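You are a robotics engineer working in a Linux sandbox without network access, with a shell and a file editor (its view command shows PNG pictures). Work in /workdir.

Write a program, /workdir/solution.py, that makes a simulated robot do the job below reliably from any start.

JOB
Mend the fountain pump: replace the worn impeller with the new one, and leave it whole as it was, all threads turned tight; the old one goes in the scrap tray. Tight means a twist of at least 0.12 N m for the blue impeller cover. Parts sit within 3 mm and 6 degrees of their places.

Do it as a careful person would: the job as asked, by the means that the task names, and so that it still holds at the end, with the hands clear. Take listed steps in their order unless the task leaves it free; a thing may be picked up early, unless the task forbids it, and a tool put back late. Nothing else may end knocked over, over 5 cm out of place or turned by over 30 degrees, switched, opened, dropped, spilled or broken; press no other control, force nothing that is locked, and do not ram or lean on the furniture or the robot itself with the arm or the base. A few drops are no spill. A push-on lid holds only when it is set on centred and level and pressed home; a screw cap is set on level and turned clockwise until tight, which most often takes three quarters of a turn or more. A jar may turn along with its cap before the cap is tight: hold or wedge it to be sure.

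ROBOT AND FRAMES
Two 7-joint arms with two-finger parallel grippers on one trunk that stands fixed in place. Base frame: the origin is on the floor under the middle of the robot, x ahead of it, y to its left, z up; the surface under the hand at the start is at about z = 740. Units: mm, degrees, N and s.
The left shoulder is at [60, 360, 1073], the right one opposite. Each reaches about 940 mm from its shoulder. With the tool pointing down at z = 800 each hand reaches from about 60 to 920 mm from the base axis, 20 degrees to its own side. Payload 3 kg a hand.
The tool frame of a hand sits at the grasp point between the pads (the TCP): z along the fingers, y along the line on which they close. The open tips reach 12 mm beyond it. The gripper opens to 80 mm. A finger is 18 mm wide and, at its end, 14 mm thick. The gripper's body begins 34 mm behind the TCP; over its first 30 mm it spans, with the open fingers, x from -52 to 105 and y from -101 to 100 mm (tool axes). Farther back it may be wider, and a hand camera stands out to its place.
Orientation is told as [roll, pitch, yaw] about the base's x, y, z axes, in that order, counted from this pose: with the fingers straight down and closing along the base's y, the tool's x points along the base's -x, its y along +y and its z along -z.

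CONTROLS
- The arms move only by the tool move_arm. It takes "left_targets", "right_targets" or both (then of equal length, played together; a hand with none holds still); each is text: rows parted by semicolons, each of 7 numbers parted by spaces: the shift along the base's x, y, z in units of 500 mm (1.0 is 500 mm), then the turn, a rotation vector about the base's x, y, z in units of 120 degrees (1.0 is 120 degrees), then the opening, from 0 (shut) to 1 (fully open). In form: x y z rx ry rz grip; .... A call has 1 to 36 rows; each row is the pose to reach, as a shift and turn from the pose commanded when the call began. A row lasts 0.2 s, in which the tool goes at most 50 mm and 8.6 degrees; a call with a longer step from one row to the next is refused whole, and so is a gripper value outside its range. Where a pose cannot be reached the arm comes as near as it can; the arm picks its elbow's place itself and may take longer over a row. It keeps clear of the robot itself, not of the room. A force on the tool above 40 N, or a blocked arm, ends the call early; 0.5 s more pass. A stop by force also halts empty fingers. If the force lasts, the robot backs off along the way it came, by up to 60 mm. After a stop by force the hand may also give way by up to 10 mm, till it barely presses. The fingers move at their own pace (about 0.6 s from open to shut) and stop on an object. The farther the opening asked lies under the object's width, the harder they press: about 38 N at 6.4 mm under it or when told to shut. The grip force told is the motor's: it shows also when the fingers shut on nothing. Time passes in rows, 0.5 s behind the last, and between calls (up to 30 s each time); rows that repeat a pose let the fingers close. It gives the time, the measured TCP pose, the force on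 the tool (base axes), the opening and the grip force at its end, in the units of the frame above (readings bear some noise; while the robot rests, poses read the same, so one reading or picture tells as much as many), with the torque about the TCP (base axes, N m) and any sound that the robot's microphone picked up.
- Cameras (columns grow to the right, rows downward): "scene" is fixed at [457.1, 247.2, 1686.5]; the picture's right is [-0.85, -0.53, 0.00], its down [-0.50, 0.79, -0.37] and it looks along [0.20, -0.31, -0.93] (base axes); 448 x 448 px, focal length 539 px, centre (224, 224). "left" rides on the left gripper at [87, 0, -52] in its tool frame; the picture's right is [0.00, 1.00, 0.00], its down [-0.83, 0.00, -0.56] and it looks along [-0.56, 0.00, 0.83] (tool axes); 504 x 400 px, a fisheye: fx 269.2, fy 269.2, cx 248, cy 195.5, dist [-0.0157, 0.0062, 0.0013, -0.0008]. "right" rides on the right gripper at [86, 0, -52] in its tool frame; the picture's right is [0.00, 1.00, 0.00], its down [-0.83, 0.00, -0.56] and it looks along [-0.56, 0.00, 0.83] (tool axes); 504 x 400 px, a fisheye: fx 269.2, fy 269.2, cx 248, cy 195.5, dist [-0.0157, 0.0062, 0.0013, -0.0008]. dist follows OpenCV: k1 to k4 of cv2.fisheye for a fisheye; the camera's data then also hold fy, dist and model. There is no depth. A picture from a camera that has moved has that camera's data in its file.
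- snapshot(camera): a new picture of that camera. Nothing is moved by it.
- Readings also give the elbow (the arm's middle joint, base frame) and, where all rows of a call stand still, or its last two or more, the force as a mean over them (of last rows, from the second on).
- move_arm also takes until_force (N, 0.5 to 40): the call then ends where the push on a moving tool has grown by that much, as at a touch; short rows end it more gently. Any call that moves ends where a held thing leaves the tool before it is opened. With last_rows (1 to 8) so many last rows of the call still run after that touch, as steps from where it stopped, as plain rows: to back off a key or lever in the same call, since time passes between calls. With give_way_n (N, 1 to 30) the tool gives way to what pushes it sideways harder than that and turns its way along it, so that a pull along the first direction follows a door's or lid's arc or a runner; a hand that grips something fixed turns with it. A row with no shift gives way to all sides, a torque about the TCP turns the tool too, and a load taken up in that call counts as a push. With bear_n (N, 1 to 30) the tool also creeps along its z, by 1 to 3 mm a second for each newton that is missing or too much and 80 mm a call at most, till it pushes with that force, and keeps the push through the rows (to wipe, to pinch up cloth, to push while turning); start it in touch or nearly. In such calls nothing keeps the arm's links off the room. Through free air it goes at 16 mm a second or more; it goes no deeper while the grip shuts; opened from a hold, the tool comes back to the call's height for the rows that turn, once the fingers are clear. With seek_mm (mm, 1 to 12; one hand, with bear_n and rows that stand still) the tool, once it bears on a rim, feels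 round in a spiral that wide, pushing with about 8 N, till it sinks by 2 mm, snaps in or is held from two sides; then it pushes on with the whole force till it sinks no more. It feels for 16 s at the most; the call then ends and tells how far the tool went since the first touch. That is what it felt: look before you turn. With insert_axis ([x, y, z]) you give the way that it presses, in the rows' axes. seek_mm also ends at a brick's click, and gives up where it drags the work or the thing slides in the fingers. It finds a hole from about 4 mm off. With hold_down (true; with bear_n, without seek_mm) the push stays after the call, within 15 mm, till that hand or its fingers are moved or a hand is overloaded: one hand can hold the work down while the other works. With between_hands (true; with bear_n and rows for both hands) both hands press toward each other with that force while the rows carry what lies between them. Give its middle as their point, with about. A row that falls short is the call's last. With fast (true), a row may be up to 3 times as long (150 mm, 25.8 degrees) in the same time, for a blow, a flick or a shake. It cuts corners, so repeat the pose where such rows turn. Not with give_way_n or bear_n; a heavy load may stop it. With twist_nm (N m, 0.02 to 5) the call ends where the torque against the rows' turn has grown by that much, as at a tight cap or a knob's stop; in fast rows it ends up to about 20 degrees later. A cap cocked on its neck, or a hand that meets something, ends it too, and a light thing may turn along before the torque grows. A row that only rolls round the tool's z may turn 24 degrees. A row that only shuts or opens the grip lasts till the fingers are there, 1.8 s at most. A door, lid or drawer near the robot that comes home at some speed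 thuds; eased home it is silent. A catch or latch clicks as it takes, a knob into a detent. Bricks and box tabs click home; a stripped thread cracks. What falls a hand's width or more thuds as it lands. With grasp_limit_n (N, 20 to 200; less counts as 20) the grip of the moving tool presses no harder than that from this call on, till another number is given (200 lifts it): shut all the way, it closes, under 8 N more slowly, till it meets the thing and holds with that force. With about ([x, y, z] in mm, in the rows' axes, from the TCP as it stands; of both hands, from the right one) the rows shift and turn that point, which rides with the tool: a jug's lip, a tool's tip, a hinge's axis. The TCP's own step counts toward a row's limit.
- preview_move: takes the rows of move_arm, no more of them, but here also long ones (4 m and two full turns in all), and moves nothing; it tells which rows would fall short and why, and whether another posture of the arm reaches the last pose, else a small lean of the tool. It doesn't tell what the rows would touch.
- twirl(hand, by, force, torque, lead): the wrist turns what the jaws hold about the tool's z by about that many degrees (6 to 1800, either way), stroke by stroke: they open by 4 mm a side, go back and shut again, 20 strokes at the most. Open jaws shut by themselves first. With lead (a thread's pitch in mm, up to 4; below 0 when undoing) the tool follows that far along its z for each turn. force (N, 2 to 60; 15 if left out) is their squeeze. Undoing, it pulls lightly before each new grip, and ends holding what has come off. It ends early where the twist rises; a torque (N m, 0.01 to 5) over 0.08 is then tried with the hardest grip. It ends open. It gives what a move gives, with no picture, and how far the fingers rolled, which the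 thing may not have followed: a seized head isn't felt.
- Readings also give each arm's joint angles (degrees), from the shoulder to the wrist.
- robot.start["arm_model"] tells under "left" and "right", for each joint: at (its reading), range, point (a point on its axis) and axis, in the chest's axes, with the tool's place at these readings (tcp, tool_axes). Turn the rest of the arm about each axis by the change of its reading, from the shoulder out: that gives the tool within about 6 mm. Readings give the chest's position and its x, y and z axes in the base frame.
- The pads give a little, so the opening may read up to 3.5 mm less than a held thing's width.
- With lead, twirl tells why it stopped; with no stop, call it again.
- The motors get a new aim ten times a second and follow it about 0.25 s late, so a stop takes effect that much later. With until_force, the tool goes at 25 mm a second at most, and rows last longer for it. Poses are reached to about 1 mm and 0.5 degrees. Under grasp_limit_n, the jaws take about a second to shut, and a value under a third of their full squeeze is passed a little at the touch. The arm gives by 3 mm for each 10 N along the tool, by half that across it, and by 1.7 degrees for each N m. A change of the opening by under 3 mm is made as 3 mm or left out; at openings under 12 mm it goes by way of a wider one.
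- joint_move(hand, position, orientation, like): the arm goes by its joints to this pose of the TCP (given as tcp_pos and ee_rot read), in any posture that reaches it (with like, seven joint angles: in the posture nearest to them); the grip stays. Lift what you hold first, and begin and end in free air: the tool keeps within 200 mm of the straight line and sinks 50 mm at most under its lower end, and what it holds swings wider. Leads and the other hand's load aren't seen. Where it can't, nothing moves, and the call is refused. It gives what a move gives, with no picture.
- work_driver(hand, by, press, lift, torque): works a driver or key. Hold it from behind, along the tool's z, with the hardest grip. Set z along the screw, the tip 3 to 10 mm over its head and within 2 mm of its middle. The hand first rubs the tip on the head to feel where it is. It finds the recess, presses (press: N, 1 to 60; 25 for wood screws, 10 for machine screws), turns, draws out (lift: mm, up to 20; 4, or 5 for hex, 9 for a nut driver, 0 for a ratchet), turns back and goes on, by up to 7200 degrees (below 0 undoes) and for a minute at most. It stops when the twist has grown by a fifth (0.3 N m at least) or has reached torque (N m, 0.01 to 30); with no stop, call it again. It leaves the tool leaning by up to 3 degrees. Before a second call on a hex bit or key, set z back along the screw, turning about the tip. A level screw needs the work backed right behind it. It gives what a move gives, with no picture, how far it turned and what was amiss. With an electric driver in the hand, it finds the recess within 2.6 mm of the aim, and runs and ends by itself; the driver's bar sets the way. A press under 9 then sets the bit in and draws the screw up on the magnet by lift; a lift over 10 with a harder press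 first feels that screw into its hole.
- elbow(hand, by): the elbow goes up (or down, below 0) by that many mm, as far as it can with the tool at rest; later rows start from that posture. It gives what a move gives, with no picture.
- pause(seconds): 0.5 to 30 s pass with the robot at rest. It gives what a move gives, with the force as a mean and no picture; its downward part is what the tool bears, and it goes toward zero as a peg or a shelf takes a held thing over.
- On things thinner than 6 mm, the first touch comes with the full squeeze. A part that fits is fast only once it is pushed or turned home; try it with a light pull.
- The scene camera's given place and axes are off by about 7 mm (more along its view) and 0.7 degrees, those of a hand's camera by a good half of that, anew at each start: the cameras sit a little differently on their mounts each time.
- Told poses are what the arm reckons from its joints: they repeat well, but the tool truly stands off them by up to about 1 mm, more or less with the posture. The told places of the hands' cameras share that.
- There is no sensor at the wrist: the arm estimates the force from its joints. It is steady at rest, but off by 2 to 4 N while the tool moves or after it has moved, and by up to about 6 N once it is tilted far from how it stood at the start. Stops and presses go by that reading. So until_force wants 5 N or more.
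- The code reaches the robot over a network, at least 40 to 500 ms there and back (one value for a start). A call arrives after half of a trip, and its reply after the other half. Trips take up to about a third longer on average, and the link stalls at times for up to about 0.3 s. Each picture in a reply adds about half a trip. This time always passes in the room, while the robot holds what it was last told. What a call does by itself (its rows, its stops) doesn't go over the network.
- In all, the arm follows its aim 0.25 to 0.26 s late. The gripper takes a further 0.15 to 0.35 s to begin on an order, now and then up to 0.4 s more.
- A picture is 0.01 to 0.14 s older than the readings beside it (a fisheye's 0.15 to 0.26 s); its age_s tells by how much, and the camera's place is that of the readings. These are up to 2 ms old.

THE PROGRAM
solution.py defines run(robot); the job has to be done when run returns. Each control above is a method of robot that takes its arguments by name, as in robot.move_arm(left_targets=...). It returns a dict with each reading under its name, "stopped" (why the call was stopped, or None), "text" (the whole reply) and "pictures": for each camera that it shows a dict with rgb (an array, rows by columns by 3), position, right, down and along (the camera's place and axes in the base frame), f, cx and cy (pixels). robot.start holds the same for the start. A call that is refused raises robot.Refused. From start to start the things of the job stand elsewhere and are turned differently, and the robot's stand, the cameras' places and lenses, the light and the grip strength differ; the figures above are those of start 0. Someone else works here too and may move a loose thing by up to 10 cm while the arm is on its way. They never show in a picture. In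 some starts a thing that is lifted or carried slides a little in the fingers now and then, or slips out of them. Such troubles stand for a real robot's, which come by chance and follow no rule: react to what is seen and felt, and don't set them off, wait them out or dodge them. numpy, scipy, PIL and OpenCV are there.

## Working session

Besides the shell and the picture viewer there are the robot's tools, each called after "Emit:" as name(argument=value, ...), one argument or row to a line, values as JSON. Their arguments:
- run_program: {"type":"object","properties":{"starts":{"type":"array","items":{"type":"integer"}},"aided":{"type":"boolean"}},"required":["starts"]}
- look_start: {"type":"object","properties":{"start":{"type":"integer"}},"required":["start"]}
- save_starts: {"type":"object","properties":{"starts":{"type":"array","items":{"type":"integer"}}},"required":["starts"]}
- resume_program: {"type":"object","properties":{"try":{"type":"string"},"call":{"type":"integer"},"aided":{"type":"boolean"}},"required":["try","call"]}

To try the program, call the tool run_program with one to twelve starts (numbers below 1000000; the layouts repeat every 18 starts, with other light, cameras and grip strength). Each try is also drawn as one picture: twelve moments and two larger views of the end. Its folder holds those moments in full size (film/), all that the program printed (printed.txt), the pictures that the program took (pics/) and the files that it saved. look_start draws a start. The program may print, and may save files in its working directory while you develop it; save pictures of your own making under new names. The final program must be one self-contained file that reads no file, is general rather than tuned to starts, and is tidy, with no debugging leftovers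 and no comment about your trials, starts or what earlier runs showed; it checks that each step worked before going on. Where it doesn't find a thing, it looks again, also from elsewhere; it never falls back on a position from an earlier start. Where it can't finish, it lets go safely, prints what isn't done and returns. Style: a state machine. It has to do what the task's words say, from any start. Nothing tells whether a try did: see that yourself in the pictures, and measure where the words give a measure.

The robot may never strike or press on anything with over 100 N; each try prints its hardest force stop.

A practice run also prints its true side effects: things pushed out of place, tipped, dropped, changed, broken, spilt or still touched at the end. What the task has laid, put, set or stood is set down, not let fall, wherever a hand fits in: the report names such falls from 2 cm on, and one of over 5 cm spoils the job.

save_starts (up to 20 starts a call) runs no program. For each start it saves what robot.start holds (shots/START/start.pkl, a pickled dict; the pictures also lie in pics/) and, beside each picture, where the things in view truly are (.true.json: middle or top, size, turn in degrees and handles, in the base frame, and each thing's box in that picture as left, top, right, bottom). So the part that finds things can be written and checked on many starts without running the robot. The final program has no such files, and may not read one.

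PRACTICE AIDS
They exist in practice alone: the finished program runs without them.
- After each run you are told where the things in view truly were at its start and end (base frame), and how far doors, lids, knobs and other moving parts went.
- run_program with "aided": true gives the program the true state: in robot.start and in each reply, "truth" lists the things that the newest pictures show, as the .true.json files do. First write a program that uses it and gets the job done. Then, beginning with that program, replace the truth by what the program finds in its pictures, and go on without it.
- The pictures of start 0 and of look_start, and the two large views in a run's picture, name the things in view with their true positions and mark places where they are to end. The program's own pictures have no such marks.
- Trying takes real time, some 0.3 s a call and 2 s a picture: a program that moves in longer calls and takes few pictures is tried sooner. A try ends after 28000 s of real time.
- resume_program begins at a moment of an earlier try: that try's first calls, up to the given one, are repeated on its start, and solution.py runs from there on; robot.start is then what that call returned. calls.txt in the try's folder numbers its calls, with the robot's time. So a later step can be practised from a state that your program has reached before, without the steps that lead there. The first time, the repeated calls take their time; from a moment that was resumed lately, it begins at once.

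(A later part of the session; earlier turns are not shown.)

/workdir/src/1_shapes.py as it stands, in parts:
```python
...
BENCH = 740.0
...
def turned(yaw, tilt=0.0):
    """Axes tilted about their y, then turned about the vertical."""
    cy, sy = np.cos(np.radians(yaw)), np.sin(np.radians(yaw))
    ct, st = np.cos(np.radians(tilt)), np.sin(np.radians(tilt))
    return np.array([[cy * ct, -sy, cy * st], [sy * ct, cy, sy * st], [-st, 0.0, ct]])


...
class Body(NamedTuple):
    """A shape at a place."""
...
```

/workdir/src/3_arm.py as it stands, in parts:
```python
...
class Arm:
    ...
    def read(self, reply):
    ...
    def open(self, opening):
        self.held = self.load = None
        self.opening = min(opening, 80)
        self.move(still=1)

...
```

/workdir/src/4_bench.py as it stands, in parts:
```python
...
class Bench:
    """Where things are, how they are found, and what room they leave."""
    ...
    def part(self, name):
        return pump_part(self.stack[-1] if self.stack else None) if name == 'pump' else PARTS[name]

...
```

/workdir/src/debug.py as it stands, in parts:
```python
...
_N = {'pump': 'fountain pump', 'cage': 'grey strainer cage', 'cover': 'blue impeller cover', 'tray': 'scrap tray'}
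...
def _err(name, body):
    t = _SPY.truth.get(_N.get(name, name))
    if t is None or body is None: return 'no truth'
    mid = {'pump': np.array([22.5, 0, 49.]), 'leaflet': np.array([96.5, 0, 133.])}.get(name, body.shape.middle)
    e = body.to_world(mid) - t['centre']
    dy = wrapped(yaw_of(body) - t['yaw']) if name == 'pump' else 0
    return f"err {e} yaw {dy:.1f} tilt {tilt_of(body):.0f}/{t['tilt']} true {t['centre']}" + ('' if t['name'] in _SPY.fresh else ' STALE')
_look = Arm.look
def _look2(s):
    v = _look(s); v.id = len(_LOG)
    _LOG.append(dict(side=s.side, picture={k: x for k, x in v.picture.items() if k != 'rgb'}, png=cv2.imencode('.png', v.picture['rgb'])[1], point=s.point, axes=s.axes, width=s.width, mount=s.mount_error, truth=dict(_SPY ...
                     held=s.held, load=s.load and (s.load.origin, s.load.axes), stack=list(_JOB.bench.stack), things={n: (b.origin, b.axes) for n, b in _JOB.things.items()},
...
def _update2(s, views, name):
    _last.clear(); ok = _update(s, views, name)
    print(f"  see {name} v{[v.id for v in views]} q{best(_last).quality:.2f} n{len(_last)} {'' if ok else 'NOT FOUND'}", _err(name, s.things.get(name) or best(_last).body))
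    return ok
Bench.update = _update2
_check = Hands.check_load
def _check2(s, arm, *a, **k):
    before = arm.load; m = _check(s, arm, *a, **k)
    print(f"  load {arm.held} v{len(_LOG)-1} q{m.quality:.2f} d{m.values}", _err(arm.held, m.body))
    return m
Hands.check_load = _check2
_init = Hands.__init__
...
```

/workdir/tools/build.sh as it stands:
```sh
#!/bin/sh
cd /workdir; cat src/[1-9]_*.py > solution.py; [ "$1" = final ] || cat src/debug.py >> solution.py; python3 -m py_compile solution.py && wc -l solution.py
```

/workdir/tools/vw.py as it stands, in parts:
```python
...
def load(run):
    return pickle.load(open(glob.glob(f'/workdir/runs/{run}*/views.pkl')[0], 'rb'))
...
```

Emit:
run_program(
  starts=[1],
  aided=true,
)

```text
start 1: the program ran to its end; ended at 183 s after 124 calls; force stops 0; side effects: none; picture: runs/020_start1/film.png
truly, at the start (base frame, mm): fountain pump middle [689.0, 45.0, 784.0], turned -109.0 degrees; new impeller middle [799.0, 18.0, 773.0], turned 10.0 degrees; blue impeller cover middle [696.0, 66.0, 810.0], turned -109.0 degrees; grey strainer cage middle [696.0, 66.0, 819.0], turned -109.0 degrees; scrap tray top [760.0, -235.0, 744.0], turned -90.0 degrees; scrap tray middle [760.0, -235.0, 757.0], turned -90.0 degrees
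truly, at the end (base frame, mm): fountain pump middle [689.0, 45.0, 784.0], turned -109.0 degrees; new impeller middle [799.0, 18.0, 773.0], turned 10.0 degrees; blue impeller cover middle [696.0, 66.0, 810.0], turned -109.0 degrees; grey strainer cage middle [696.0, 66.0, 819.0], turned -109.0 degrees; scrap tray top [760.0, -235.0, 744.0], turned -90.0 degrees; leaflet middle [984.0, 65.0, 873.0], turned -91.0 degrees; scrap tray middle [760.0, -235.0, 757.0], turned -90.0 degrees
0.0, 0.0, -105.2] w80.0 F[-3.4, 0.5, -2.6] T0.13   
   .95 t146 l 6r [694.3, 62.1, 820.6] [0.0, -0.1, -105.2] w80.0 F[-2.0, -1.5, -0.9] T0.16 {'until_force': 8}  
  see pump v[21] q0.42 n7 NOT FOUND err [-9.2 -4.9  0. ] yaw -17.7 tilt 0/0 true [689.0, 45.0, 784.0]
   .98 t149 l 2r [694.3, 62.2, 820.8] [0.0, 0.0, -105.2] w80.0 F[-1.96, -1.48, -0.91] T0.17   
   .99 t150 l 2r [694.0, 62.8, 886.2] [0.1, 0.0, -105.1] w80.0 F[-2.9, 0.4, -0.9] T-0.02   
   .100 t151 l 1r [694.4, 62.5, 900.3] [0.1, 0.0, -105.2] w80.0 F[-2.3, 0.1, -0.6] T0.11   
   .101 t155 l 14r [559.6, 130.2, 1030.0] [0.0, -15.0, 0.2] w80.0 F[-0.3, 0.2, -0.4] T0.18   
   .104 t159 l 7r [419.5, 379.2, 1000.4] [0.0, 0.0, -0.1] w80.0 F[-0.2, -1.0, -0.9] T0.09   
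   .105 t162 r 7r [560.1, -132.0, 1029.9] [-0.1, -15.0, -0.1] w80.0 F[0.9, -0.5, -0.3] T-0.12   
   .106 t163 r 1r [560.3, -130.3, 1030.0] [-0.1, -15.0, -0.1] w80.0 F[0.86, -0.67, -0.41] T0.08   
  see pump v[22, 23] q0.65 n12  err [-0.7  0.9  0. ] yaw 1.5 tilt 0/0 true [689.0, 45.0, 784.0]
   .109 t168 r 7r [420.3, -380.1, 999.8] [-0.1, 0.1, 0.2] w80.0 F[1.7, 0.1, -0.4] T-0.01   
   .110 t172 l 14r [694.7, 67.7, 899.3] [-0.2, 0.3, -105.4] w80.0 F[-2.5, -0.7, -0.8] T0.06   
   .111 t173 l 1r [695.1, 67.0, 885.9] [0.0, 0.3, -105.2] w80.0 F[-3.7, -0.1, -1.0] T0.09   
  see pump v[24] q0.65 n1  err [-1.6 -1.7  0. ] yaw 0.1 tilt 0/0 true [689.0, 45.0, 784.0]
   .114 t176 l 1r [694.7, 64.6, 885.9] [0.0, 0.3, -105.2] w80.0 F[-2.4, 0.7, -0.1] T-0.01   
   .115 t179 l 11r [694.8, 64.5, 843.1] [0.0, 0.3, -105.2] w80.0 F[-2.4, 0.1, -1.0] T0.18 {'until_force': 8}  
  see pump v[25] q0.43 n7 NOT FOUND err [-1.9 -4.6  0. ] yaw 0.9 tilt 0/0 true [689.0, 45.0, 784.0]
   .118 t182 l 2r [694.8, 64.5, 843.4] [0.0, 0.3, -105.2] w80.0 F[-2.32, 0.12, -0.9] T0.16   
   .119 t182 l 1r [695.2, 64.3, 886.3] [0.0, 0.0, -105.3] w80.0 F[-2.2, 0.8, -0.4] T0.22   
CRASH Traceback (most recent call last):
  File "solution.py", line 1180, in run
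    try: _run(_SPY)
         ~~~~^^^^^^
  File "solution.py", line 1112, in run
    state = state()
  File "solution.py", line 885, in bring_pump
    self.shift_pump(self.work_place())
    ~~~~~~~~~~~~~~~^^^^^^^^^^^^^^^^^^^
  File "solution.py", line 897, in shift_pump
    arm = self.pick('pump', [self.left, self.right], WORK_YAW, destination)
  File "solution.py", line 782, in pick
    raise Setback(f'could not get hold of the {name}')
<run_path>.Setback: could not get hold of the pump

mounts [ 6.   0.  -6.5] [ 4.7 -3.3 -0.5]
```

```bash
cd /workdir; grep -v '^   \.' runs/020_start1/printed.txt | head -20; python3 tools/vw.py 020_start1 grey 1.35 2 3 4 5 20 21
```

```text
== survey
  see leaflet v[2, 3] q0.69 n2  no truth
  see pump v[2, 3] q0.64 n12  err [-0.5  1.1  0. ] yaw 0.9 tilt 0/0 true [689.0, 45.0, 784.0]
  see tray v[2, 3] q0.76 n12  err [-1.8  0.7  0. ] yaw 0.0 tilt 0/0 true [760.0, -235.0, 757.0]
  see new impeller v[2, 3] q0.64 n14  err [ 18.9   9.5 -18.3] yaw 0.0 tilt 81/0 true [799.0, 18.0, 773.0]
== bring_pump
  see pump v[4] q0.66 n1  err [-2.  -1.7  0. ] yaw 0.2 tilt 0/0 true [689.0, 45.0, 784.0]
  see pump v[5] q0.48 n7  err [-2.3 -4.2  0. ] yaw 0.2 tilt 0/0 true [689.0, 45.0, 784.0]
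  see pump v[6] q0.43 n7 NOT FOUND err [-9.7 -5.2  0. ] yaw -17.6 tilt 0/0 true [689.0, 45.0, 784.0]
  see pump v[7, 8] q0.66 n12  err [-0.5  1.   0. ] yaw 1.8 tilt 0/0 true [689.0, 45.0, 784.0]
  see pump v[9] q0.68 n1  err [-1.9 -1.6  0. ] yaw 0.0 tilt 0/0 true [689.0, 45.0, 784.0]
  see pump v[10] q0.53 n7  err [-2.2 -3.3  0. ] yaw 0.5 tilt 0/0 true [689.0, 45.0, 784.0]
  see pump v[11] q0.42 n7 NOT FOUND err [-9.1 -4.3  0. ] yaw -16.8 tilt 0/0 true [689.0, 45.0, 784.0]
  see pump v[12, 13] q0.65 n12  err [-0.6  0.9  0. ] yaw 1.7 tilt 0/0 true [689.0, 45.0, 784.0]
  see pump v[14] q0.71 n1  err [-2.  -1.2  0. ] yaw -0.0 tilt 0/0 true [689.0, 45.0, 784.0]
  see pump v[15] q0.54 n7  err [-2.7 -2.6  0. ] yaw -0.8 tilt 0/0 true [689.0, 45.0, 784.0]
  see pump v[16] q0.45 n7 NOT FOUND err [-5.3 -2.9  0. ] yaw -4.5 tilt 0/0 true [689.0, 45.0, 784.0]
  see pump v[17, 18] q0.67 n12  err [-1.   0.8  0. ] yaw 1.2 tilt 0/0 true [689.0, 45.0, 784.0]
  see pump v[19] q0.66 n1  err [-1.9 -1.6  0. ] yaw -0.1 tilt 0/0 true [689.0, 45.0, 784.0]
  see pump v[20] q0.47 n7  err [-1.8 -4.   0. ] yaw 1.0 tilt 0/0 true [689.0, 45.0, 784.0]
```

View /workdir/view/v.png

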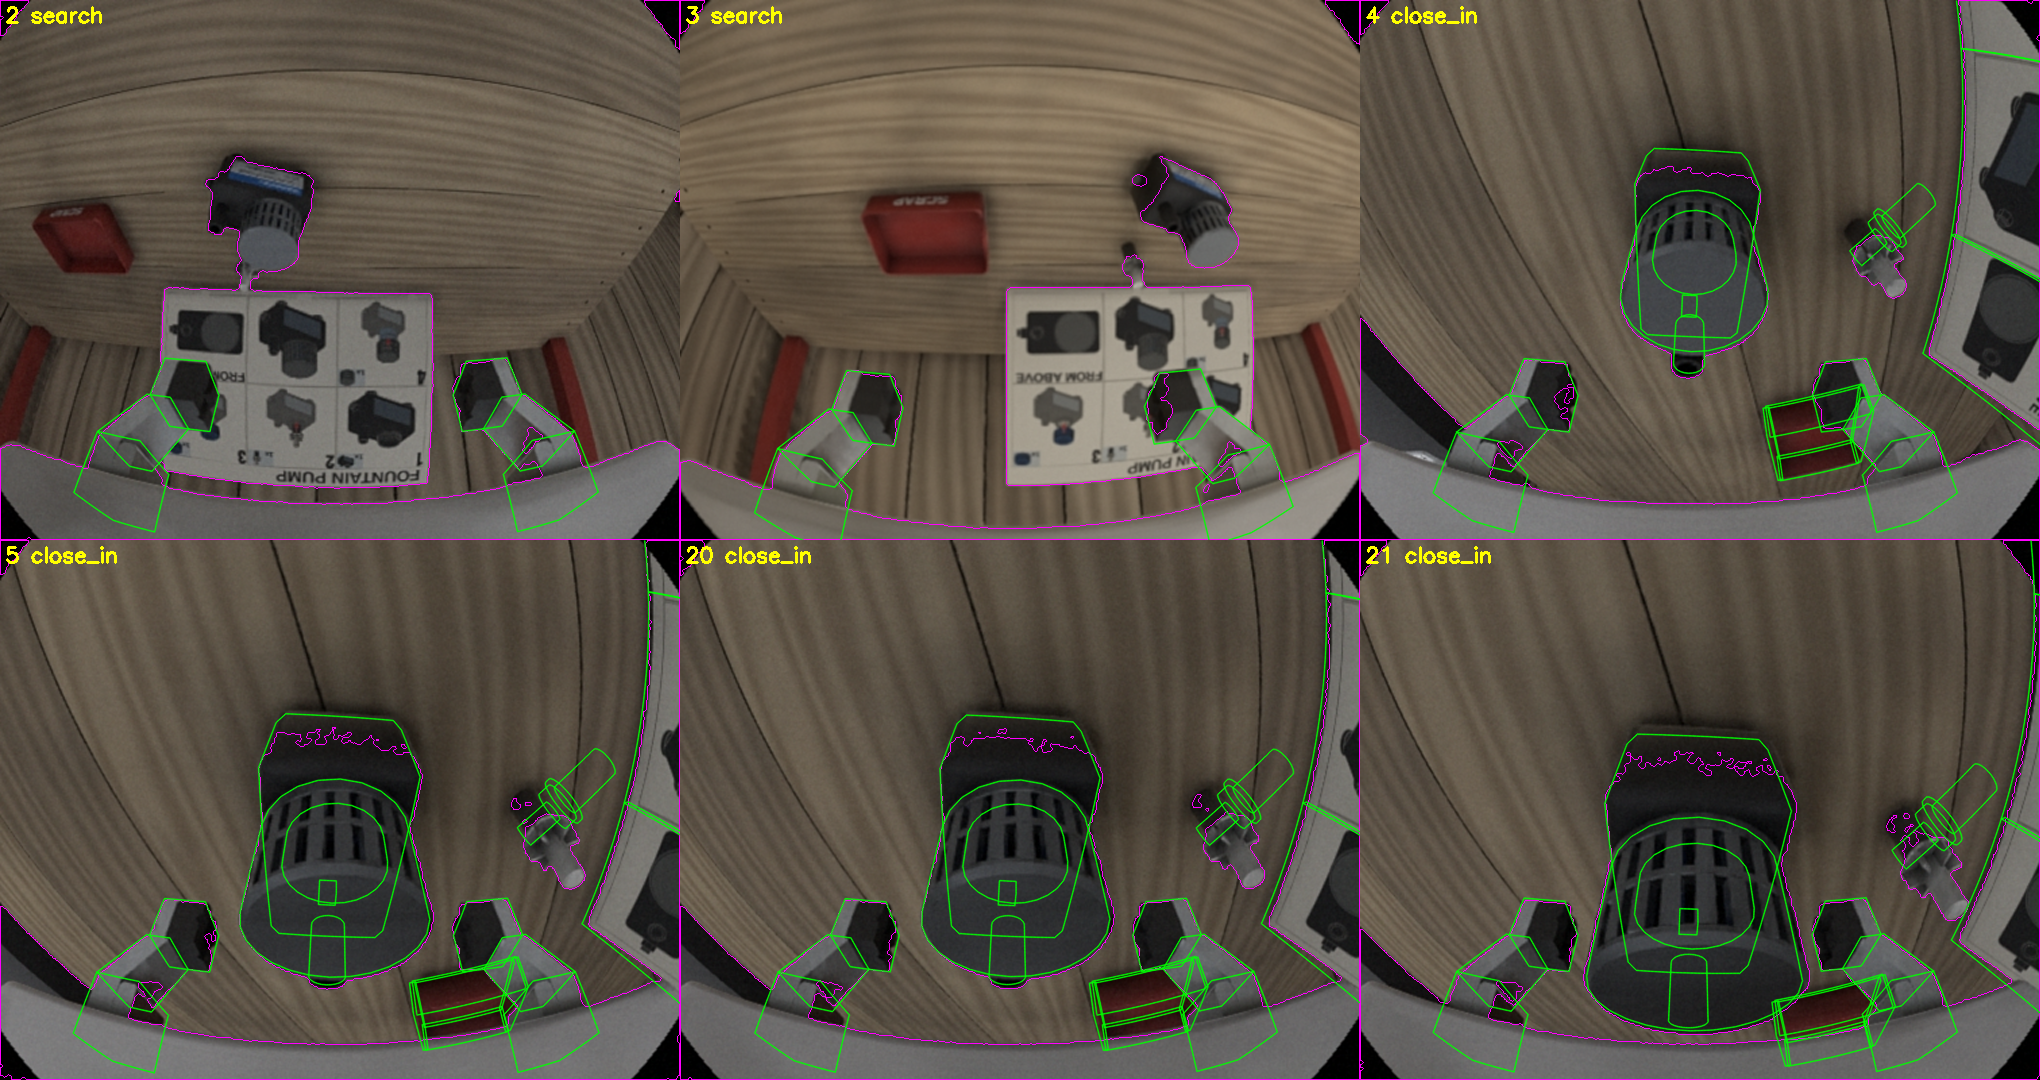

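```bash
cd /workdir; python3 - <<'E'
p='src/debug.py'; s=open(p).read()
s=s.replace("""    return ok
Bench.update""","""    t = _SPY.truth.get(_N.get(name, name))
    if _CHEAT and t and name != 'leaflet':
        s.things[name] = _true(name, t, s.part(name).shape); ok = True
    return ok
def _true(name, t, shape):
    mid = np.array([22.5, 0, 49.]) if name == 'pump' else shape.middle
    ax = turned(t['yaw'] + (90 if name == 'tray' and 0 else 0)); o = t['centre'] - ax @ mid; o[2] = BENCH
    return Body(shape, o, ax)
_CHEAT = True
Bench.update""")
s=s.replace("""    print(f"  load {arm.held} v{len(_LOG)-1} q{m.quality:.2f} d{m.values}", _err(arm.held, m.body))
""","""    print(f"  load {arm.held} v{len(_LOG)-1} q{m.quality:.2f} d{m.values}", _err(arm.held, m.body))
    if _CHEAT: arm.load = before
""")
open(p,'w').write(s)
E
tools/build.sh; python3 - <<'E'
import json
print(json.load(open('/workdir/shots/1/pics/000_scene.true.json')) if 0 else open(__import__('glob').glob('/workdir/shots/1/**/*scene.true.json',recursive=True)[0]).read()[:1800])
E
```

```text
1194 solution.py
{"time_s": 0.0, "things": [{"name": "fountain pump", "centre": [689.0, 45.0, 784.0], "size": [113.0, 58.0, 88.0], "yaw": -109.0, "tilt": 0, "foot_top_z": [740.0, 828.0], "box": [200, 290, 264, 360]}, {"name": "new impeller", "centre": [799.0, 18.0, 773.0], "size": [30.0, 30.0, 66.0], "yaw": 10.0, "tilt": 0, "foot_top_z": [740.0, 806.0], "box": [177, 273, 194, 300]}, {"name": "blue impeller cover", "centre": [696.0, 66.0, 810.0], "size": [48.0, 48.0, 24.0], "yaw": -109.0, "tilt": 0, "foot_top_z": [798.0, 822.0]}, {"name": "grey strainer cage", "centre": [696.0, 66.0, 819.0], "size": [58.0, 58.0, 42.0], "yaw": -109.0, "tilt": 0, "foot_top_z": [798.0, 840.0], "box": [207, 295, 243, 339]}, {"name": "scrap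 tray", "top": [760.0, -235.0, 744.0], "size": [128.0, 98.0], "yaw": -90.0}, {"name": "scrap tray", "centre": [760.0, -235.0, 757.0], "size": [140.0, 110.0, 34.0], "yaw": -90.0, "tilt": 0, "foot_top_z": [740.0, 774.0], "box": [224, 170, 298, 239]}]}
```

Emit:
run_program(
  starts=[1],
  aided=true,
)

```text
start 1: the program ran to its end; ended at 562 s after 357 calls; force stops 1, the hardest at 40 N; side effects: none; picture: runs/021_start1/film.png
truly, at the start (base frame, mm): fountain pump middle [689.0, 45.0, 784.0], turned -109.0 degrees; new impeller middle [799.0, 18.0, 773.0], turned 10.0 degrees; blue impeller cover middle [696.0, 66.0, 810.0], turned -109.0 degrees; grey strainer cage middle [696.0, 66.0, 819.0], turned -109.0 degrees; scrap tray top [760.0, -235.0, 744.0], turned -90.0 degrees; scrap tray middle [760.0, -235.0, 757.0], turned -90.0 degrees
truly, at the end (base frame, mm): fountain pump middle [481.0, 14.0, 784.0], turned -91.0 degrees; blue impeller cover middle [481.0, 36.0, 810.0], turned -84.0 degrees; grey strainer cage middle [481.0, 36.0, 819.0], turned -96.0 degrees; worn impeller middle [567.0, 172.0, 773.0], turned -47.0 degrees; scrap tray top [760.0, -235.0, 744.0], turned -90.0 degrees; leaflet middle [984.0, 65.0, 873.0], turned -91.0 degrees; scrap tray middle [760.0, -235.0, 757.0], turned -90.0 degrees
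 0.4, -90.0] w79.6 F[-2.3, 0.1, -1.8] T-0.05   
   .327 t527 l 1r [481.3, 37.1, 890.8] [0.1, 0.0, -90.1] w79.6 F[-2.8, -0.7, -1.5] T0.2   
== scrap_worn
   .328 t528 r 2r [479.9, -21.6, 779.7] [-0.1, 70.8, -91.1] w80.0 F[-1.19, 0.02, -4.74] T-0.31   
   .329 t530 r 2r [478.7, -64.5, 794.3] [0.0, 70.7, -91.1] w80.0 F[-2.1, 2.3, -3.7] T-0.52   
   .330 t531 l 1r [481.3, 37.2, 900.0] [0.1, 0.0, -90.0] w79.6 F[-0.4, 1.2, 0.3] T0.05   
   .331 t534 l 12r [421.0, 380.1, 1000.3] [-0.3, 0.0, -0.1] w79.6 F[-1.5, 1.2, 0.3] T0.17   
   .332 t535 r 3r [478.6, -64.0, 900.2] [-0.3, 70.6, -91.4] w46.0 F[-1.8, 1.0, -5.6] T-0.44   
   .333 t540 r 15r [541.3, 228.2, 899.1] [0.0, -0.1, 0.2] w46.0 F[-0.6, 0.6, -0.3] T0.07   
   .334 t542 r 1r [540.7, 228.9, 865.1] [0.0, -0.1, 0.2] w46.0 F[0.7, -0.1, -1.2] T-0.09   
  see worn impeller v[47] q0.64 n1  err [-1.9 -0.4  0. ] yaw 0.0 tilt 0/0 true [541.0, 229.0, 773.0]
   .337 t546 r 11r [540.8, 229.1, 822.8] [0.0, -0.1, 0.2] w46.0 F[0.0, 1.3, 0.2] T0.09 {'until_force': 8}  
  see worn impeller v[48] q0.51 n8  err [-2.2 -0.2  0. ] yaw 0.0 tilt 0/0 true [541.0, 229.0, 773.0]
   .340 t550 r 6r [541.0, 229.4, 800.0] [0.0, -0.1, 0.2] w46.0 F[0.2, -0.2, -0.4] T0.18 {'until_force': 8}  
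  see worn impeller v[49] q0.51 n8  err [-2.  -0.1  0. ] yaw 0.0 tilt 0/0 true [541.0, 229.0, 773.0]
   .343 t554 r 3r [540.9, 229.4, 800.1] [0.0, -0.1, 0.2] w11.3 F[0.19, -0.11, -0.1] T0.17 {'grasp_limit_n': 200}  
   .344 t555 r 2r [540.6, 228.9, 809.6] [0.0, 0.0, 0.2] w11.3 F[0.4, 0.5, -2.1] T-0.2   
   .345 t560 r 3r [540.8, 229.2, 880.1] [-0.1, 0.0, 0.2] w11.3 F[0.7, 0.4, -2.3] T-0.2   
   .346 t562 r 21r [586.2, 133.4, 880.3] [0.0, -0.1, 0.2] w0.0 F[1.1, 0.1, -0.8] T0.05  stopped in row 5 (right hand): the held thing left the tool; the commanded pose is now the measured  
CRASH Traceback (most recent call last):
  File "solution.py", line 1189, in run
    try: _run(_SPY)
         ~~~~^^^^^^
  File "solution.py", line 1112, in run
    state = state()
  File "solution.py", line 1097, in scrap_worn
    self.carry(arm, goal, 46)
    ~~~~~~~~~~^^^^^^^^^^^^^^^
  File "solution.py", line 830, in carry
    arm.go(pose, step=25, turn=7)
    ~~~~~~^^^^^^^^^^^^^^^^^^^^^^^
  File "solution.py", line 447, in go
    stopped = self.move(goal, **options)
  File "solution.py", line 439, in move
    raise Setback(f'the {self.held} slipped out of the fingers')
<run_path>.Setback: the worn impeller slipped out of the fingers

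mounts [ 6.   0.  -6.5] [ 4.7 -3.7 -0.6]
```

```bash
cd /workdir; cut -c1-215 runs/021_start1/printed.txt | sed -n 14,175p | sed 's/\.0\b//g; s/, / /g'
```

```text
   .16 t28 l 14r [696.6 65.7 899.5] [-0.2 -0.1 -105.1] w80 F[-0.5 2.4 -1.7] T0.1   
   .17 t29 l 1r [696.7 65.8 891.5] [0 -0.2 -105] w80 F[-2.1 -1.3 -1.4] T0.32   
  see pump v[4] q0.68 n1  err [-2.3 -1.7  0. ] yaw -0 tilt 0/0 true [689 45 784]
   .20 t33 l 11r [696.5 66.1 847.7] [-0.1 -0.2 -105] w80 F[-1.2 -0.9 -0.5] T0.15 {'until_force': 8}  
  see pump v[5] q0.54 n7  err [-2.5 -3.7  0. ] yaw 0.4 tilt 0/0 true [689 45 784]
   .23 t37 l 6r [696.5 66.2 826] [-0.1 -0.2 -105] w80 F[-3.9 -0.4 0.1] T0.24 {'until_force': 8}  
  see pump v[6] q0.50 n7  err [-9.9 -3.3  0. ] yaw -15.2 tilt 0/0 true [689 45 784]
   .26 t41 l 3r [695.8 66.1 825.9] [0.1 -0.2 -105] w57.7 F[-4.37 0.22 -0.24] T0.27 {'grasp_limit_n': 200}  
   .27 t42 l 2r [696.4 65.8 837.4] [0 0 -105] w57.7 F[-2.2 0.3 -8.1] T-0.19   
  load pump v7 q0.48 d[  2.8   4.2 -10.6] err [-1.7 -3.3  5.6] yaw 0 tilt 11/0 true [690 45 796]
   .30 t46 l 9r [480.4 39.6 836.1] [-0.1 -0.1 -86] w57.7 F[0.8 0.9 -7.2] T0.09   
   .31 t48 l 5r [480.3 39.9 826.3] [-0.1 -0.2 -86.1] w57.7 F[-1.2 -1.3 -7.9] T0.05 {'until_force': 6} stopped in row 5 (left hand): the force on the tool changed by as much as was asked; the commanded p 
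   .32 t49 l 2r [480.1 40.3 826.3] [-0.1 -0.2 -86.1] w57.7 F[-3.4 -1.3 -6.4] T0.08 {'until_force': 6} stopped in row 2 (left hand): the force on the tool changed by as much as was asked; the commanded p 
   .33 t51 l 2r [480.3 39.5 826.2] [0.4 -0.1 -86.1] w79.6 F[-2.3 -1.4 -1] T0.09   
   .34 t52 l 4r [480 39.4 891.1] [0.4 0 -86.1] w79.6 F[-2.5 -0.1 -1.1] T-0.12   
  see pump v[8] q0.63 n1  err [-0.9 -1.8  0. ] yaw -0.4 tilt 0/0 true [480 18 784]
== take_off_cage
   .37 t55 l 1r [480 39.6 900.1] [0.4 -0.1 -86.1] w79.6 F[-2.3 -0.3 -0.7] T0.06   
   .38 t58 l 11r [419.3 379.3 1000.1] [0.1 -0.2 0.2] w79.6 F[-1.4 -0.7 -1.3] T0.01   
   .39 t62 r 15r [479.9 -17.9 899.8] [0.2 70.9 -89.9] w80 F[-1.7 -0.9 -3.6] T-0.41   
   .40 t63 r 2r [479.9 -17.4 846.6] [0.8 71 -89.2] w80 F[-0.7 0.6 -4.5] T-0.1   
   .41 t67 r 17r [480.4 -17.8 781] [0.5 70.9 -89.5] w80 F[-1.5 0.7 -3.7] T-0.17 {'until_force': 9}  
   .42 t69 r 3r [480 -17.9 781] [0.5 70.9 -89.6] w58.1 F[-1.52 0.28 -3.39] T0.04 {'grasp_limit_n': 200}  
   .43 t73 l 17r [480.4 38.7 900] [0.2 0.1 -129.9] w79.6 F[-1.8 -1.4 -2] T0.11   
   .44 t74 l 1r [479.9 39.4 884.7] [0.2 0.1 -129.9] w79.6 F[-2.5 0.8 -0.5] T0.22   
   .47 t76 l 1r [479.7 39.7 899.8] [0.2 0.1 -129.9] w79.6 F[-1.6 -0.3 -0.9] T-0.1   
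   .48 t79 l 11r [480 39.5 899.5] [0.4 -0.1 -49.8] w79.6 F[-2.3 -0.7 -0.1] T0.18   
   .49 t80 l 1r [480.3 39.1 885.2] [0.3 -0.1 -50] w79.6 F[-2.5 -1.1 -0.5] T0.04   
  see pump v[9 10] q0.34 n25 NOT FOUND err [-2.4 -1.1  0. ] yaw 1.7 tilt 0/0 true [481 18 784]
   .52 t85 l 6r [481.3 39.5 885.1] [0.3 0 -90] w79.6 F[-2 -0.2 -0.1] T-0.06   
   .53 t86 l 1r [480.8 39.8 855.7] [0.2 0 -89.8] w79.6 F[-1.4 -1.1 0.5] T0.04   
   .54 t88 l 8r [481 39.8 826] [0.2 -0.1 -89.8] w79.6 F[-3 -1.4 -0.8] T0.06 {'until_force': 8}  
   .55 t90 l 3r [480.2 39.9 825.9] [0.1 0 -89.9] w57.7 F[-5.67 -1.53 0.01] T0.03 {'grasp_limit_n': 200}  
   .56 t91 l 3r [480.1 40.4 826] [0.1 0 -89.9] w57.7 F[-5.6 -1.4 -4.2] T0.07   
   .57 t92 l 3r [480.1 40.1 826.8] [0.1 0.1 -89.8] w57.7 F[-3.8 0.4 -8.1] T0.03   
   .58 t94 l 3r [480.8 40.1 828] [0.1 0.3 -89.9] w57.7 F[-2.9 -0.1 -12.9] T0.06   
   .59 t95 l 3r [480.4 39.7 829.5] [0.2 0.4 -89.9] w57.7 F[-3.5 0.1 -14.8] T0   
   .60 t96 l 3r [480 40.1 830.7] [0.2 0.4 -89.9] w57.7 F[-2.4 0 -17.7] T-0.01   
   .61 t98 l 3r [481.6 38.7 840.2] [0.3 -0.2 -89.9] w57.7 F[-5.1 0.5 -1.6] T0.07   ['heard: pop']
   .62 t99 l 3r [480.9 39.2 868] [-0.2 -0.1 -89.9] w58.1 F[-1 -0.3 -0.8] T0.14   
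   .63 t101 l 5r [481 139.7 867.4] [-0.2 0.4 -50.1] w58.1 F[-2.1 -1.3 -0.9] T0.13   
  load cage v11 q0.74 d[ 0.3  3.6 -1.9] err [ 0.8 -0.6 -4.2] yaw 0 tilt 1/1 true [480 140 861]
   .66 t105 l 7r [420.6 271.5 775.9] [-0.4 0.2 -50.1] w58.1 F[-1.9 -2.3 -1.9] T0.34   
  load cage v12 q0.79 d[ 0.9  3.2 -0.8] err [-0.7 -1.  -3.1] yaw 0 tilt 1/1 true [421 273 769]
   .69 t108 l 5r [420.8 271.1 768.2] [-0.3 0.2 -50.1] w58.1 F[-0.3 -1.1 0.9] T0.04 {'until_force': 6} stopped in row 5 (left hand): the force on the tool changed by as much as was asked; the commanded p 
   .70 t109 l 2r [421 271 768.1] [0 0.1 -50.1] w58.1 F[-3.3 0.1 0.4] T0.09 {'until_force': 6} stopped in row 2 (left hand): the force on the tool changed by as much as was asked; the commanded p 
   .71 t111 l 2r [421 271 768.1] [0 0.1 -50.1] w80 F[-3.29 0.19 0.37] T0.09   
   .72 t112 l 4r [420 271.3 832.9] [0.2 0 -50] w80 F[-0.6 -0.1 -1.2] T0.07   
  see cage v[13] q0.67 n1  err [-1.9  0.   0. ] yaw 0 tilt 0/0 true [421 273 761]
== take_off_cover
   .75 t115 r 2r [480.1 -18.3 780.8] [0 70.7 -90.1] w65.9 F[-0.09 -1.28 -4.1] T-0.19   
   .76 t117 r 3r [480.3 -18.5 780.8] [-0.1 70.7 -90.2] w58.1 F[-0.33 -1.46 -3.56] T-0.15 {'grasp_limit_n': 200}  
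   .77 t118 l 2r [420.1 271.6 899.7] [0.2 0 -49.9] w80 F[-2.6 -0.4 -1.1] T0.07   
   .78 t121 l 10r [480.1 40.5 900.1] [0.3 -0.2 -130.2] w80 F[-0.8 0 -0.8] T0.1   
   .79 t122 l 1r [480.1 40.7 885.1] [0.3 -0.3 -129.9] w80 F[-3 -0.3 0.2] T0.15   
   .82 t124 l 1r [480.7 41.3 900.1] [0.2 -0.3 -129.9] w80 F[-2.3 -0.5 -1] T-0.01   
   .83 t127 l 11r [480.7 40.8 900.3] [-0.1 -0.4 -49.7] w80 F[-3.5 -1.1 -1.7] T0.05   
   .84 t128 l 1r [480.9 40.6 885.4] [0 -0.4 -50] w80 F[-2 0.1 0.8] T0.26   
  see pump v[14 15] q0.33 n25 NOT FOUND err [-2.  -4.8  0. ] yaw 0.6 tilt 0/0 true [481 17 784]
   .87 t134 l 11r [479.6 40.3 885] [0.3 -0.5 -135.9] w69 F[-2.5 -0.4 -1.2] T0.26   
   .88 t135 l 1r [479.3 40.1 844.8] [0.4 -0.5 -135.7] w69 F[-2.4 -1.2 -1.7] T0.04   
   .89 t137 l 8r [479.3 40.1 814.6] [0.3 -0.5 -135.7] w69 F[-2.1 -1.4 -1] T0.15 {'until_force': 8}  
   .90 t139 l 3r [479.2 40.3 814.7] [0.3 -0.5 -135.7] w47.2 F[-2.19 -1.32 -0.67] T0.14 {'grasp_limit_n': 200}  
   .91 t141 l 6r [479.7 40.2 815.2] [0.4 -0.4 -43.8] w47.2 F[0.4 0.2 -0.3] T0.17   
   .92 t142 l 2r [478.8 39.7 814.3] [0.4 -0.4 -43.6] w58.1 F[-2.31 0.64 -0.36] T0.22   
   .93 t146 l 12r [479 40.1 815.5] [0 -0.3 -136.2] w58.1 F[-1.3 -0.2 -1] T0.05   
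   .94 t148 l 3r [479 40.1 815.6] [0 -0.3 -135.9] w47.2 F[-1.43 0.28 -0.48] T0.04 {'grasp_limit_n': 200}  
   .95 t150 l 6r [479.8 40.2 816] [0.2 -0.2 -43.5] w47.2 F[2 1.7 1] T-0.14   
   .96 t151 l 2r [479 39.7 814.9] [0.2 -0.2 -43.9] w58.1 F[-1.23 0.45 0.16] T-0.01   
   .97 t154 l 12r [479.3 40.1 816.2] [0 -0.1 -136] w58.1 F[-1.6 1.2 -0.8] T0.08   
   .98 t156 l 3r [479.1 40 816.2] [0 -0.1 -135.9] w47.2 F[-2.3 1.32 -0.15] T0.03 {'grasp_limit_n': 200}  
   .99 t158 l 6r [480.1 40.1 816.8] [0.1 -0.2 -43.5] w47.2 F[0.9 -0.4 2.3] T0.11   
   .100 t160 l 2r [479 39.9 815.8] [0.1 -0.2 -44] w57.7 F[-0.52 -0.07 1.22] T0.21   
   .101 t163 l 12r [479.1 40.2 816.9] [-0.1 -0.2 -136.1] w57.7 F[-2.5 1.6 -2.4] T0.2   
   .102 t165 l 3r [479.2 40.2 816.9] [0 -0.3 -135.9] w46.8 F[-1.7 1.53 -1.01] T0.21 {'grasp_limit_n': 200}  
   .103 t167 l 6r [479.8 40.3 817.4] [0.1 -0.3 -43.6] w46.8 F[-1.9 3.5 3.9] T0.07   
   .104 t169 l 2r [478.8 40 816.2] [0.1 -0.3 -44] w57.7 F[-1.23 0.84 0.8] T0.04   
   .105 t172 l 12r [478.9 39.8 817.5] [0 -0.2 -136.2] w57.7 F[-3.4 -2.2 -1.4] T0.1   
   .106 t174 l 3r [479 39.9 817.6] [-0.1 -0.2 -136] w46.8 F[-3.41 -1.41 -0.76] T0.13 {'grasp_limit_n': 200}  
   .107 t175 l 6r [480.1 40 818.3] [0.1 -0.1 -43.3] w46.8 F[0.1 1.5 3.4] T0.03   
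   .108 t177 l 2r [480.2 40 818.3] [0.1 -0.1 -43.2] w57.7 F[-0.57 0.09 0.28] T0.03   
   .109 t180 l 12r [478.8 39.9 817.9] [0.3 -0.2 -136.3] w57.7 F[-1.6 -0.3 -0.2] T0.12   
   .110 t183 l 3r [479 39.9 818.1] [0.2 -0.2 -135.8] w46.8 F[-1.98 -1.49 -0.81] T0.15 {'grasp_limit_n': 200}  
   .111 t185 l 6r [479.7 39.8 818.5] [0.3 -0.1 -43.6] w46.8 F[-2.5 -0.4 2.4] T0.22   
   .112 t186 l 5r [479.6 39.8 832] [0.3 -0.1 -43.8] w46.8 F[-0.5 0 -1.2] T0.03 {'until_force': 7}  
   .113 t188 l 3r [478.7 40.2 858.5] [0.3 -0.1 -43.8] w46.8 F[-1.3 -0.6 -0.9] T0.02   
   .114 t190 l 5r [479.5 139.8 858.1] [0.4 -0.1 -49.8] w46.8 F[-1.8 -1.7 -1.8] T0.11   
  load cover v16 q0.66 d[-4.   5.6 -1.1] err [ 2.4 -4.  -5.7] yaw 0 tilt 1/0 true [479 141 854]
   .117 t193 l 5r [403.8 140.3 767] [0.2 -0.5 -49.8] w46.8 F[-1.4 -0.4 -0.2] T0.12   
  load cover v17 q0.80 d[-4.2  6.3 -4.8] err [ 2.2 -4.2 -6.7] yaw 0 tilt 5/0 true [405 141 763]
   .120 t197 l 5r [404.2 140.1 756.1] [0.1 -0.4 -49.8] w46.8 F[-3.2 0.4 -1.3] T0.31 {'until_force': 6} stopped in row 5 (left hand): the force on the tool changed by as much as was asked; the commanded p 
   .121 t198 l 2r [404.2 140.1 756] [0.1 -0.4 -49.8] w46.8 F[-1.5 1.9 3.2] T0.23 {'until_force': 6} stopped in row 2 (left hand): the force on the tool changed by as much as was asked; the commanded p 
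   .122 t200 l 2r [404.2 139.9 756] [0.1 -0.4 -49.8] w69 F[-0.8 0.8 0.7] T0.24   
   .123 t201 l 4r [404 140.9 821.1] [0.2 -0.4 -49.8] w69 F[-2.3 -1 -2] T-0.1   
  see cover v[18] q0.28 n8 NOT FOUND err [-1.2 -0.8  0. ] yaw 0 tilt 0/0 true [405 141 752]
== take_out_worn
   .126 t205 l 2r [404 140.4 899.6] [-0.2 -0.3 -49.8] w80 F[-1.7 1.2 0.1] T0.19   
   .127 t208 l 11r [479.8 40.1 899.6] [-0.2 -0.1 -130.1] w80 F[-2.7 -1.5 -1.5] T0.14   
   .128 t209 l 1r [479.7 39.7 885.1] [0 -0.1 -129.9] w80 F[-1.4 -0.2 -0.2] T0.26   
   .131 t211 l 1r [479.8 39.7 900.5] [0 -0.1 -129.9] w80 F[-0.9 0.2 -0.8] T0.16   
   .132 t214 l 11r [479.3 39.4 900.3] [-0.1 0.1 -49.9] w80 F[-0.8 -0.7 0.6] T0.22   
   .133 t215 l 1r [479.6 39.9 884.7] [-0.2 0.1 -50.1] w80 F[-2.9 -0.9 0.5] T0.15   
  see pump v[19 20] q0.44 n25 NOT FOUND err [-2.1 -4.5  0. ] yaw 1.5 tilt 0/0 true [480 17 784]
   .136 t220 l 6r [480.8 39.5 885] [-0.2 0.3 -90.4] w34.7 F[-1.3 0.2 0.2] T0.16   
   .137 t221 l 1r [479.6 39.7 856.3] [-0.2 0.2 -90.1] w34.7 F[-0.9 0.4 -1.5] T0.24   
   .138 t223 l 8r [480.4 39 826] [-0.2 0.2 -90.1] w34.7 F[-2.2 0.1 -1] T0.25 {'until_force': 8}  
   .139 t225 l 3r [479.9 39.4 826.1] [-0.2 0.2 -90.1] w11.3 F[-2.29 0.57 -0.26] T0.21 {'grasp_limit_n': 200}  
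   .140 t228 l 7r [480 39.8 901.9] [-0.2 0.3 -90.1] w11.3 F[-0.9 -0.9 -1] T0.06   
   .141 t229 l 6r [479.5 139 901.7] [0.1 0.1 -50.4] w11.3 F[-0.8 0.1 0] T0.12   
  load worn impeller v21 q0.63 d[-2.4  4.6 -0.5] err [ 0.5 -2.  -4.2] yaw 0 tilt 1/0 true [481 139 875]
   .144 t232 l 1r [480.4 139.6 900.1] [0.1 0.1 -50] w11.3 F[-1.9 -0.6 -2.2] T0.26   
   .145 t234 l 6r [539.9 229.3 810] [-0.1 0.2 -50.2] w11.3 F[-2.7 -1.2 0.1] T0.17   
  load worn impeller v22 q0.70 d[-1.1  3.6 -1.2] err [-0.1 -0.7 -3.7] yaw 0 tilt 1/0 true [541 229 783]
   .148 t238 l 5r [540.6 229.6 800] [-0.1 0.2 -50.1] w11.3 F[-3.1 -1.1 -2.1] T0.2 {'until_force': 6} stopped in row 5 (left hand): the force on the tool changed by as much as was asked; the commanded p 
   .149 t239 l 2r [540.2 229.4 800] [-0.2 0.2 -50.1] w11.3 F[-1.5 -1.1 -1.4] T0.24 {'until_force': 6} stopped in row 2 (left hand): the force on the tool changed by as much as was asked; the commanded p 
   .150 t240 l 2r [540.2 229.5 800] [0.3 0 -50.1] w34.3 F[-2.7 0.1 -0.9] T0.18   
   .151 t242 l 4r [539.6 229.2 864.9] [0.4 0.1 -50.1] w34.3 F[-1.5 -0.4 -1] T0.02   
  see worn impeller v[23] q0.65 n1  err [-2.1  0.8  0. ] yaw 0 tilt 0/0 true [541 229 773]
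== put_in_new
   .154 t245 l 1r [540.1 229.5 899.9] [0.2 0.5 -50.1] w80 F[-3.4 0.4 -2] T0.02   
   .155 t248 l 10r [479.7 39.1 899.8] [0.2 0.3 -130.2] w80 F[-2.2 0.3 -0.3] T0.25   
   .156 t249 l 1r [479.8 39.9 885.1] [0.2 0.2 -130] w80 F[-1.9 -1 -0.9] T0.12   
   .159 t251 l 1r [479.5 39.9 900.1] [0.2 0.2 -130] w80 F[-1.8 -1.6 -1.3] T0.18   
   .160 t254 l 11r [479.7 39.1 899.8] [0.3 0.2 -50] w80 F[-2.7 -0.6 0.4] T0.03   
   .161 t255 l 1r [479.4 39.7 885] [0.3 0.2 -50.2] w80 F[-2.9 -0.3 -1.3] T0.12   
  see pump v[24 25] q0.35 n25 NOT FOUND err [-2.  -4.7  0. ] yaw 0.9 tilt 0/0 true [480 16 784]
   .164 t259 l 1r [479.4 39.9 899.8] [0.3 0.2 -50.2] w46 F[-1.2 -0.7 -0.9] T0.11   
   .165 t261 l 2r [539.7 50.3 899.9] [0.3 -4.8 -47.4] w46 F[-3 -1 0.8] T0.26   
   .166 t263 l 6r [797.5 18.5 899] [0.2 -9.7 -44.9] w46 F[-2.3 -0.7 -0.5] T0.19   
   .167 t264 l 1r [798.7 18.5 865.1] [0.3 -9.9 -44.9] w46 F[-2.9 0.2 -2.2] T0.24   
  see new impeller v[26] q0.62 n1  err [-2.2  2.7  0. ] yaw 0 tilt 0/0 true [799 18 773]
   .170 t269 l 11r [798.3 18.7 821.8] [0.3 -9.9 -44.9] w46 F[-1.4 -0.2 0.4] T0.21 {'until_force': 8}  
  see new impeller v[27] q0.47 n8  err [-1.2  2.1  0. ] yaw 0 tilt 0/0 true [799 18 773]
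   .173 t272 l 6r [797.9 18.5 799.9] [0.3 -9.9 -44.9] w46 F[-2.6 -1.7 0.2] T0.35 {'until_force': 8}  
  see new impeller v[28] q0.35 n8 NOT FOUND err [-1.2  2.   0. ] yaw 0 tilt 0/0 true [799 18 773]
   .176 t276 l 3r [798 18.3 800] [0.3 -9.9 -44.9] w11.3 F[-2.78 -1.82 0.32] T0.35 {'grasp_limit_n': 200}  
   .177 t277 l 2r [798.1 18.2 810.4] [0.2 -9.9 -44.8] w11.3 F[-2.3 -0.5 -1] T0.19   
   .178 t282 l 20r [555.1 127.8 810.6] [0.1 -9.8 -180] w11.3 F[-0.7 -0.2 -1.6] T-0.07   
  load new impeller v29 q0.40 d[ 13.6   7.8 -42. ] err [-8.3  0.1 -2.1] yaw 0 tilt 42/1 true [557 128 783]
   .181 t286 l 5r [555.6 127.9 800.3] [0.1 -9.8 -179.9] w11.3 F[-2.4 -0.6 -0.7] T0.18 {'until_force': 6} stopped in row 5 (left hand): the force on the tool changed by as much as was asked; the commanded p 
   .182 t287 l 2r [555.9 127.9 800.3] [0.1 -9.8 -179.9] w11.3 F[-2.1 -0.3 -0.4] T0.04 {'until_force': 6} stopped in row 2 (left hand): the force on the tool changed by as much as was asked; the commanded p 
   .183 t289 l 2r [555.8 127.9 800.3] [0.1 -9.8 -179.9] w34.3 F[-2.3 -0.2 -0.3] T0.04   
   .184 t291 l 4r [556 128.3 865.3] [0.1 -9.7 -179.9] w34.3 F[-2.3 -0.1 -0.7] T-0.11   
  see new impeller v[30] q0.59 n1  err [0.3 1.8 0. ] yaw 0 tilt 0/0 true [557 127 773]
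   .187 t294 l 1r [555.5 128.4 899.6] [0 -9.8 -179.9] w46.4 F[-2.3 -0.6 0.8] T-0.04   
   .188 t298 l 17r [556.6 127 900.2] [0.3 0 -45.1] w46.4 F[-1.6 1.4 0.6] T-0.02   
   .189 t299 l 1r [556.8 127.9 864.8] [0.2 0 -45.3] w46.4 F[-0.4 0.1 0] T0.2   
  see new impeller v[31] q0.59 n1  err [-2.5  1.7  0. ] yaw 0 tilt 0/0 true [557 127 773]
   .192 t304 l 11r [556.5 127.1 821.6] [0.2 0 -45.3] w46.4 F[-0.6 -0.7 -0.9] T0.18 {'until_force': 8}  
  see new impeller v[32] q0.48 n8  err [-2.9  2.2  0. ] yaw 0 tilt 0/0 true [557 127 773]
   .195 t307 l 6r [557 126.9 800.1] [0.2 -0.1 -45.3] w46.4 F[-2.7 0.4 -1.1] T0.09 {'until_force': 8}  
  see new impeller v[33] q0.39 n8 NOT FOUND err [-2.6  2.   0. ] yaw 0 tilt 0/0 true [557 127 773]
   .198 t311 l 3r [556.9 127.1 799.7] [0.2 0 -45.3] w12.1 F[-2.18 0.43 -0.02] T0.02 {'grasp_limit_n': 200}  
   .199 t312 l 2r [556.6 127.2 810] [0.2 0 -45.3] w12.1 F[-1.3 -0.7 -0.6] T0.16   
  load new impeller v34 q0.57 d[ 3.   1.7 -4.1] err [-0.8 -0.1 -1.5] yaw 0 tilt 4/0 true [557 128 783]
   .202 t315 l 3r [556.3 127.4 883.6] [0.3 0 -45.3] w11.7 F[-2.5 -1.3 -1.3] T0.08   
   .203 t317 l 7r [480 38.6 883.7] [0 -0.3 -90] w11.7 F[-1.3 -1.1 -1.9] T0.28   
   .204 t322 l 21r [479.5 38 825.7] [0.1 0.3 -90.4] w11.7 F[-3.2 1.1 -0.8] T0.12 {'until_force': 6} stopped in row 21 (left hand): the force on the tool passed its limit at 40 N (the readings are from 
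   .205 t324 l 2r [480.5 38.2 825.7] [0 0.1 -90.1] w11.7 F[-1.1 0.1 1.2] T0.2 {'until_force': 6} stopped in row 2 (left hand): the force on the tool changed by as much as was asked; the commanded p 
   .206 t325 l 2r [479.7 38.4 826] [0 0.1 -90.1] w11.7 F[-1.2 -0.6 -0.9] T0.14 {'until_force': 6} stopped in row 2 (left hand): the force on the tool changed by as much as was asked; the commanded p 
   .207 t326 l 2r [480 38.3 825.9] [0 0.1 -90.1] w11.7 F[-0.9 -0.6 -1.8] T0.11 {'until_force': 6} stopped in row 2 (left hand): the force on the tool changed by as much as was asked; the commanded p 
   .208 t328 l 2r [479.9 38.3 826] [0 0.1 -90.1] w29.6 F[-0.54 0.13 -1.02] T0   
```

```bash
cd /workdir; grep -v '^   \.' runs/021_start1/printed.txt | sed -n '/put_on_cover/,/scrap_worn/p' | cut -c1-170; python3 tools/vw.py 021_start1 grey 1 9 10 14 15 19 20 24 25 16 18 28 29
```

```text
== put_on_cover
  see pump v[35, 36] q0.38 n25 NOT FOUND err [-1.7 -3.5  0. ] yaw 1.2 tilt 0/0 true [480.0, 15.0, 784.0]
  see cover v[37] q0.30 n8 NOT FOUND err [-1.2 -1.   0. ] yaw 0.0 tilt 0/0 true [405.0, 141.0, 752.0]
  see cover v[38] q0.25 n8 NOT FOUND err [-1.1 -0.4  0. ] yaw 0.0 tilt 0/0 true [405.0, 141.0, 752.0]
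  see cover v[39] q0.35 n8 NOT FOUND err [-14.7   6.7  12. ] yaw 0.0 tilt 90/0 true [405.0, 141.0, 752.0]
  load cover v40 q0.81 d[-3.9  6.1 -3.6] err [ 2.  -3.2 -6.2] yaw 0.0 tilt 4/0 true [406.0, 141.0, 762.0]
== tighten_cover
twists 5 None [0.1 0.2 0.3 0.2 0.1 0. ]
twists 6 stopped in row 12 (left hand): the torque grew by the amount asked; the commanded pose is now the measured one [0.2 0.2 0.2 0.3 0.3 0.3]
twists 7 stopped in row 5 (left hand): the torque grew by the amount asked; the commanded pose is now the measured one [0.1 0.2 0.5 0.4 0.3 0.3]
  see pump v[41, 42] q0.29 n25 NOT FOUND err [-2.3 -5.1  0. ] yaw 1.8 tilt 0/0 true [481.0, 15.0, 784.0]
cover height -3.4766443156911464
== put_on_cage
  see cage v[43] q0.66 n1  err [-2. -0.  0.] yaw 0.0 tilt 0/0 true [421.0, 273.0, 761.0]
  see cage v[44] q0.55 n1  err [-1.9 -0.4  0. ] yaw 0.0 tilt 0/0 true [421.0, 273.0, 761.0]
  see cage v[45] q0.55 n8  err [-4.7  6.9  8. ] yaw 0.0 tilt 90/0 true [421.0, 273.0, 761.0]
  load cage v46 q0.77 d[-0.3  3.3 -1.8] err [-0.4 -1.4 -2.7] yaw 0.0 tilt 2/0 true [455.0, 153.0, 770.0]
['heard: snap']
== scrap_worn
```

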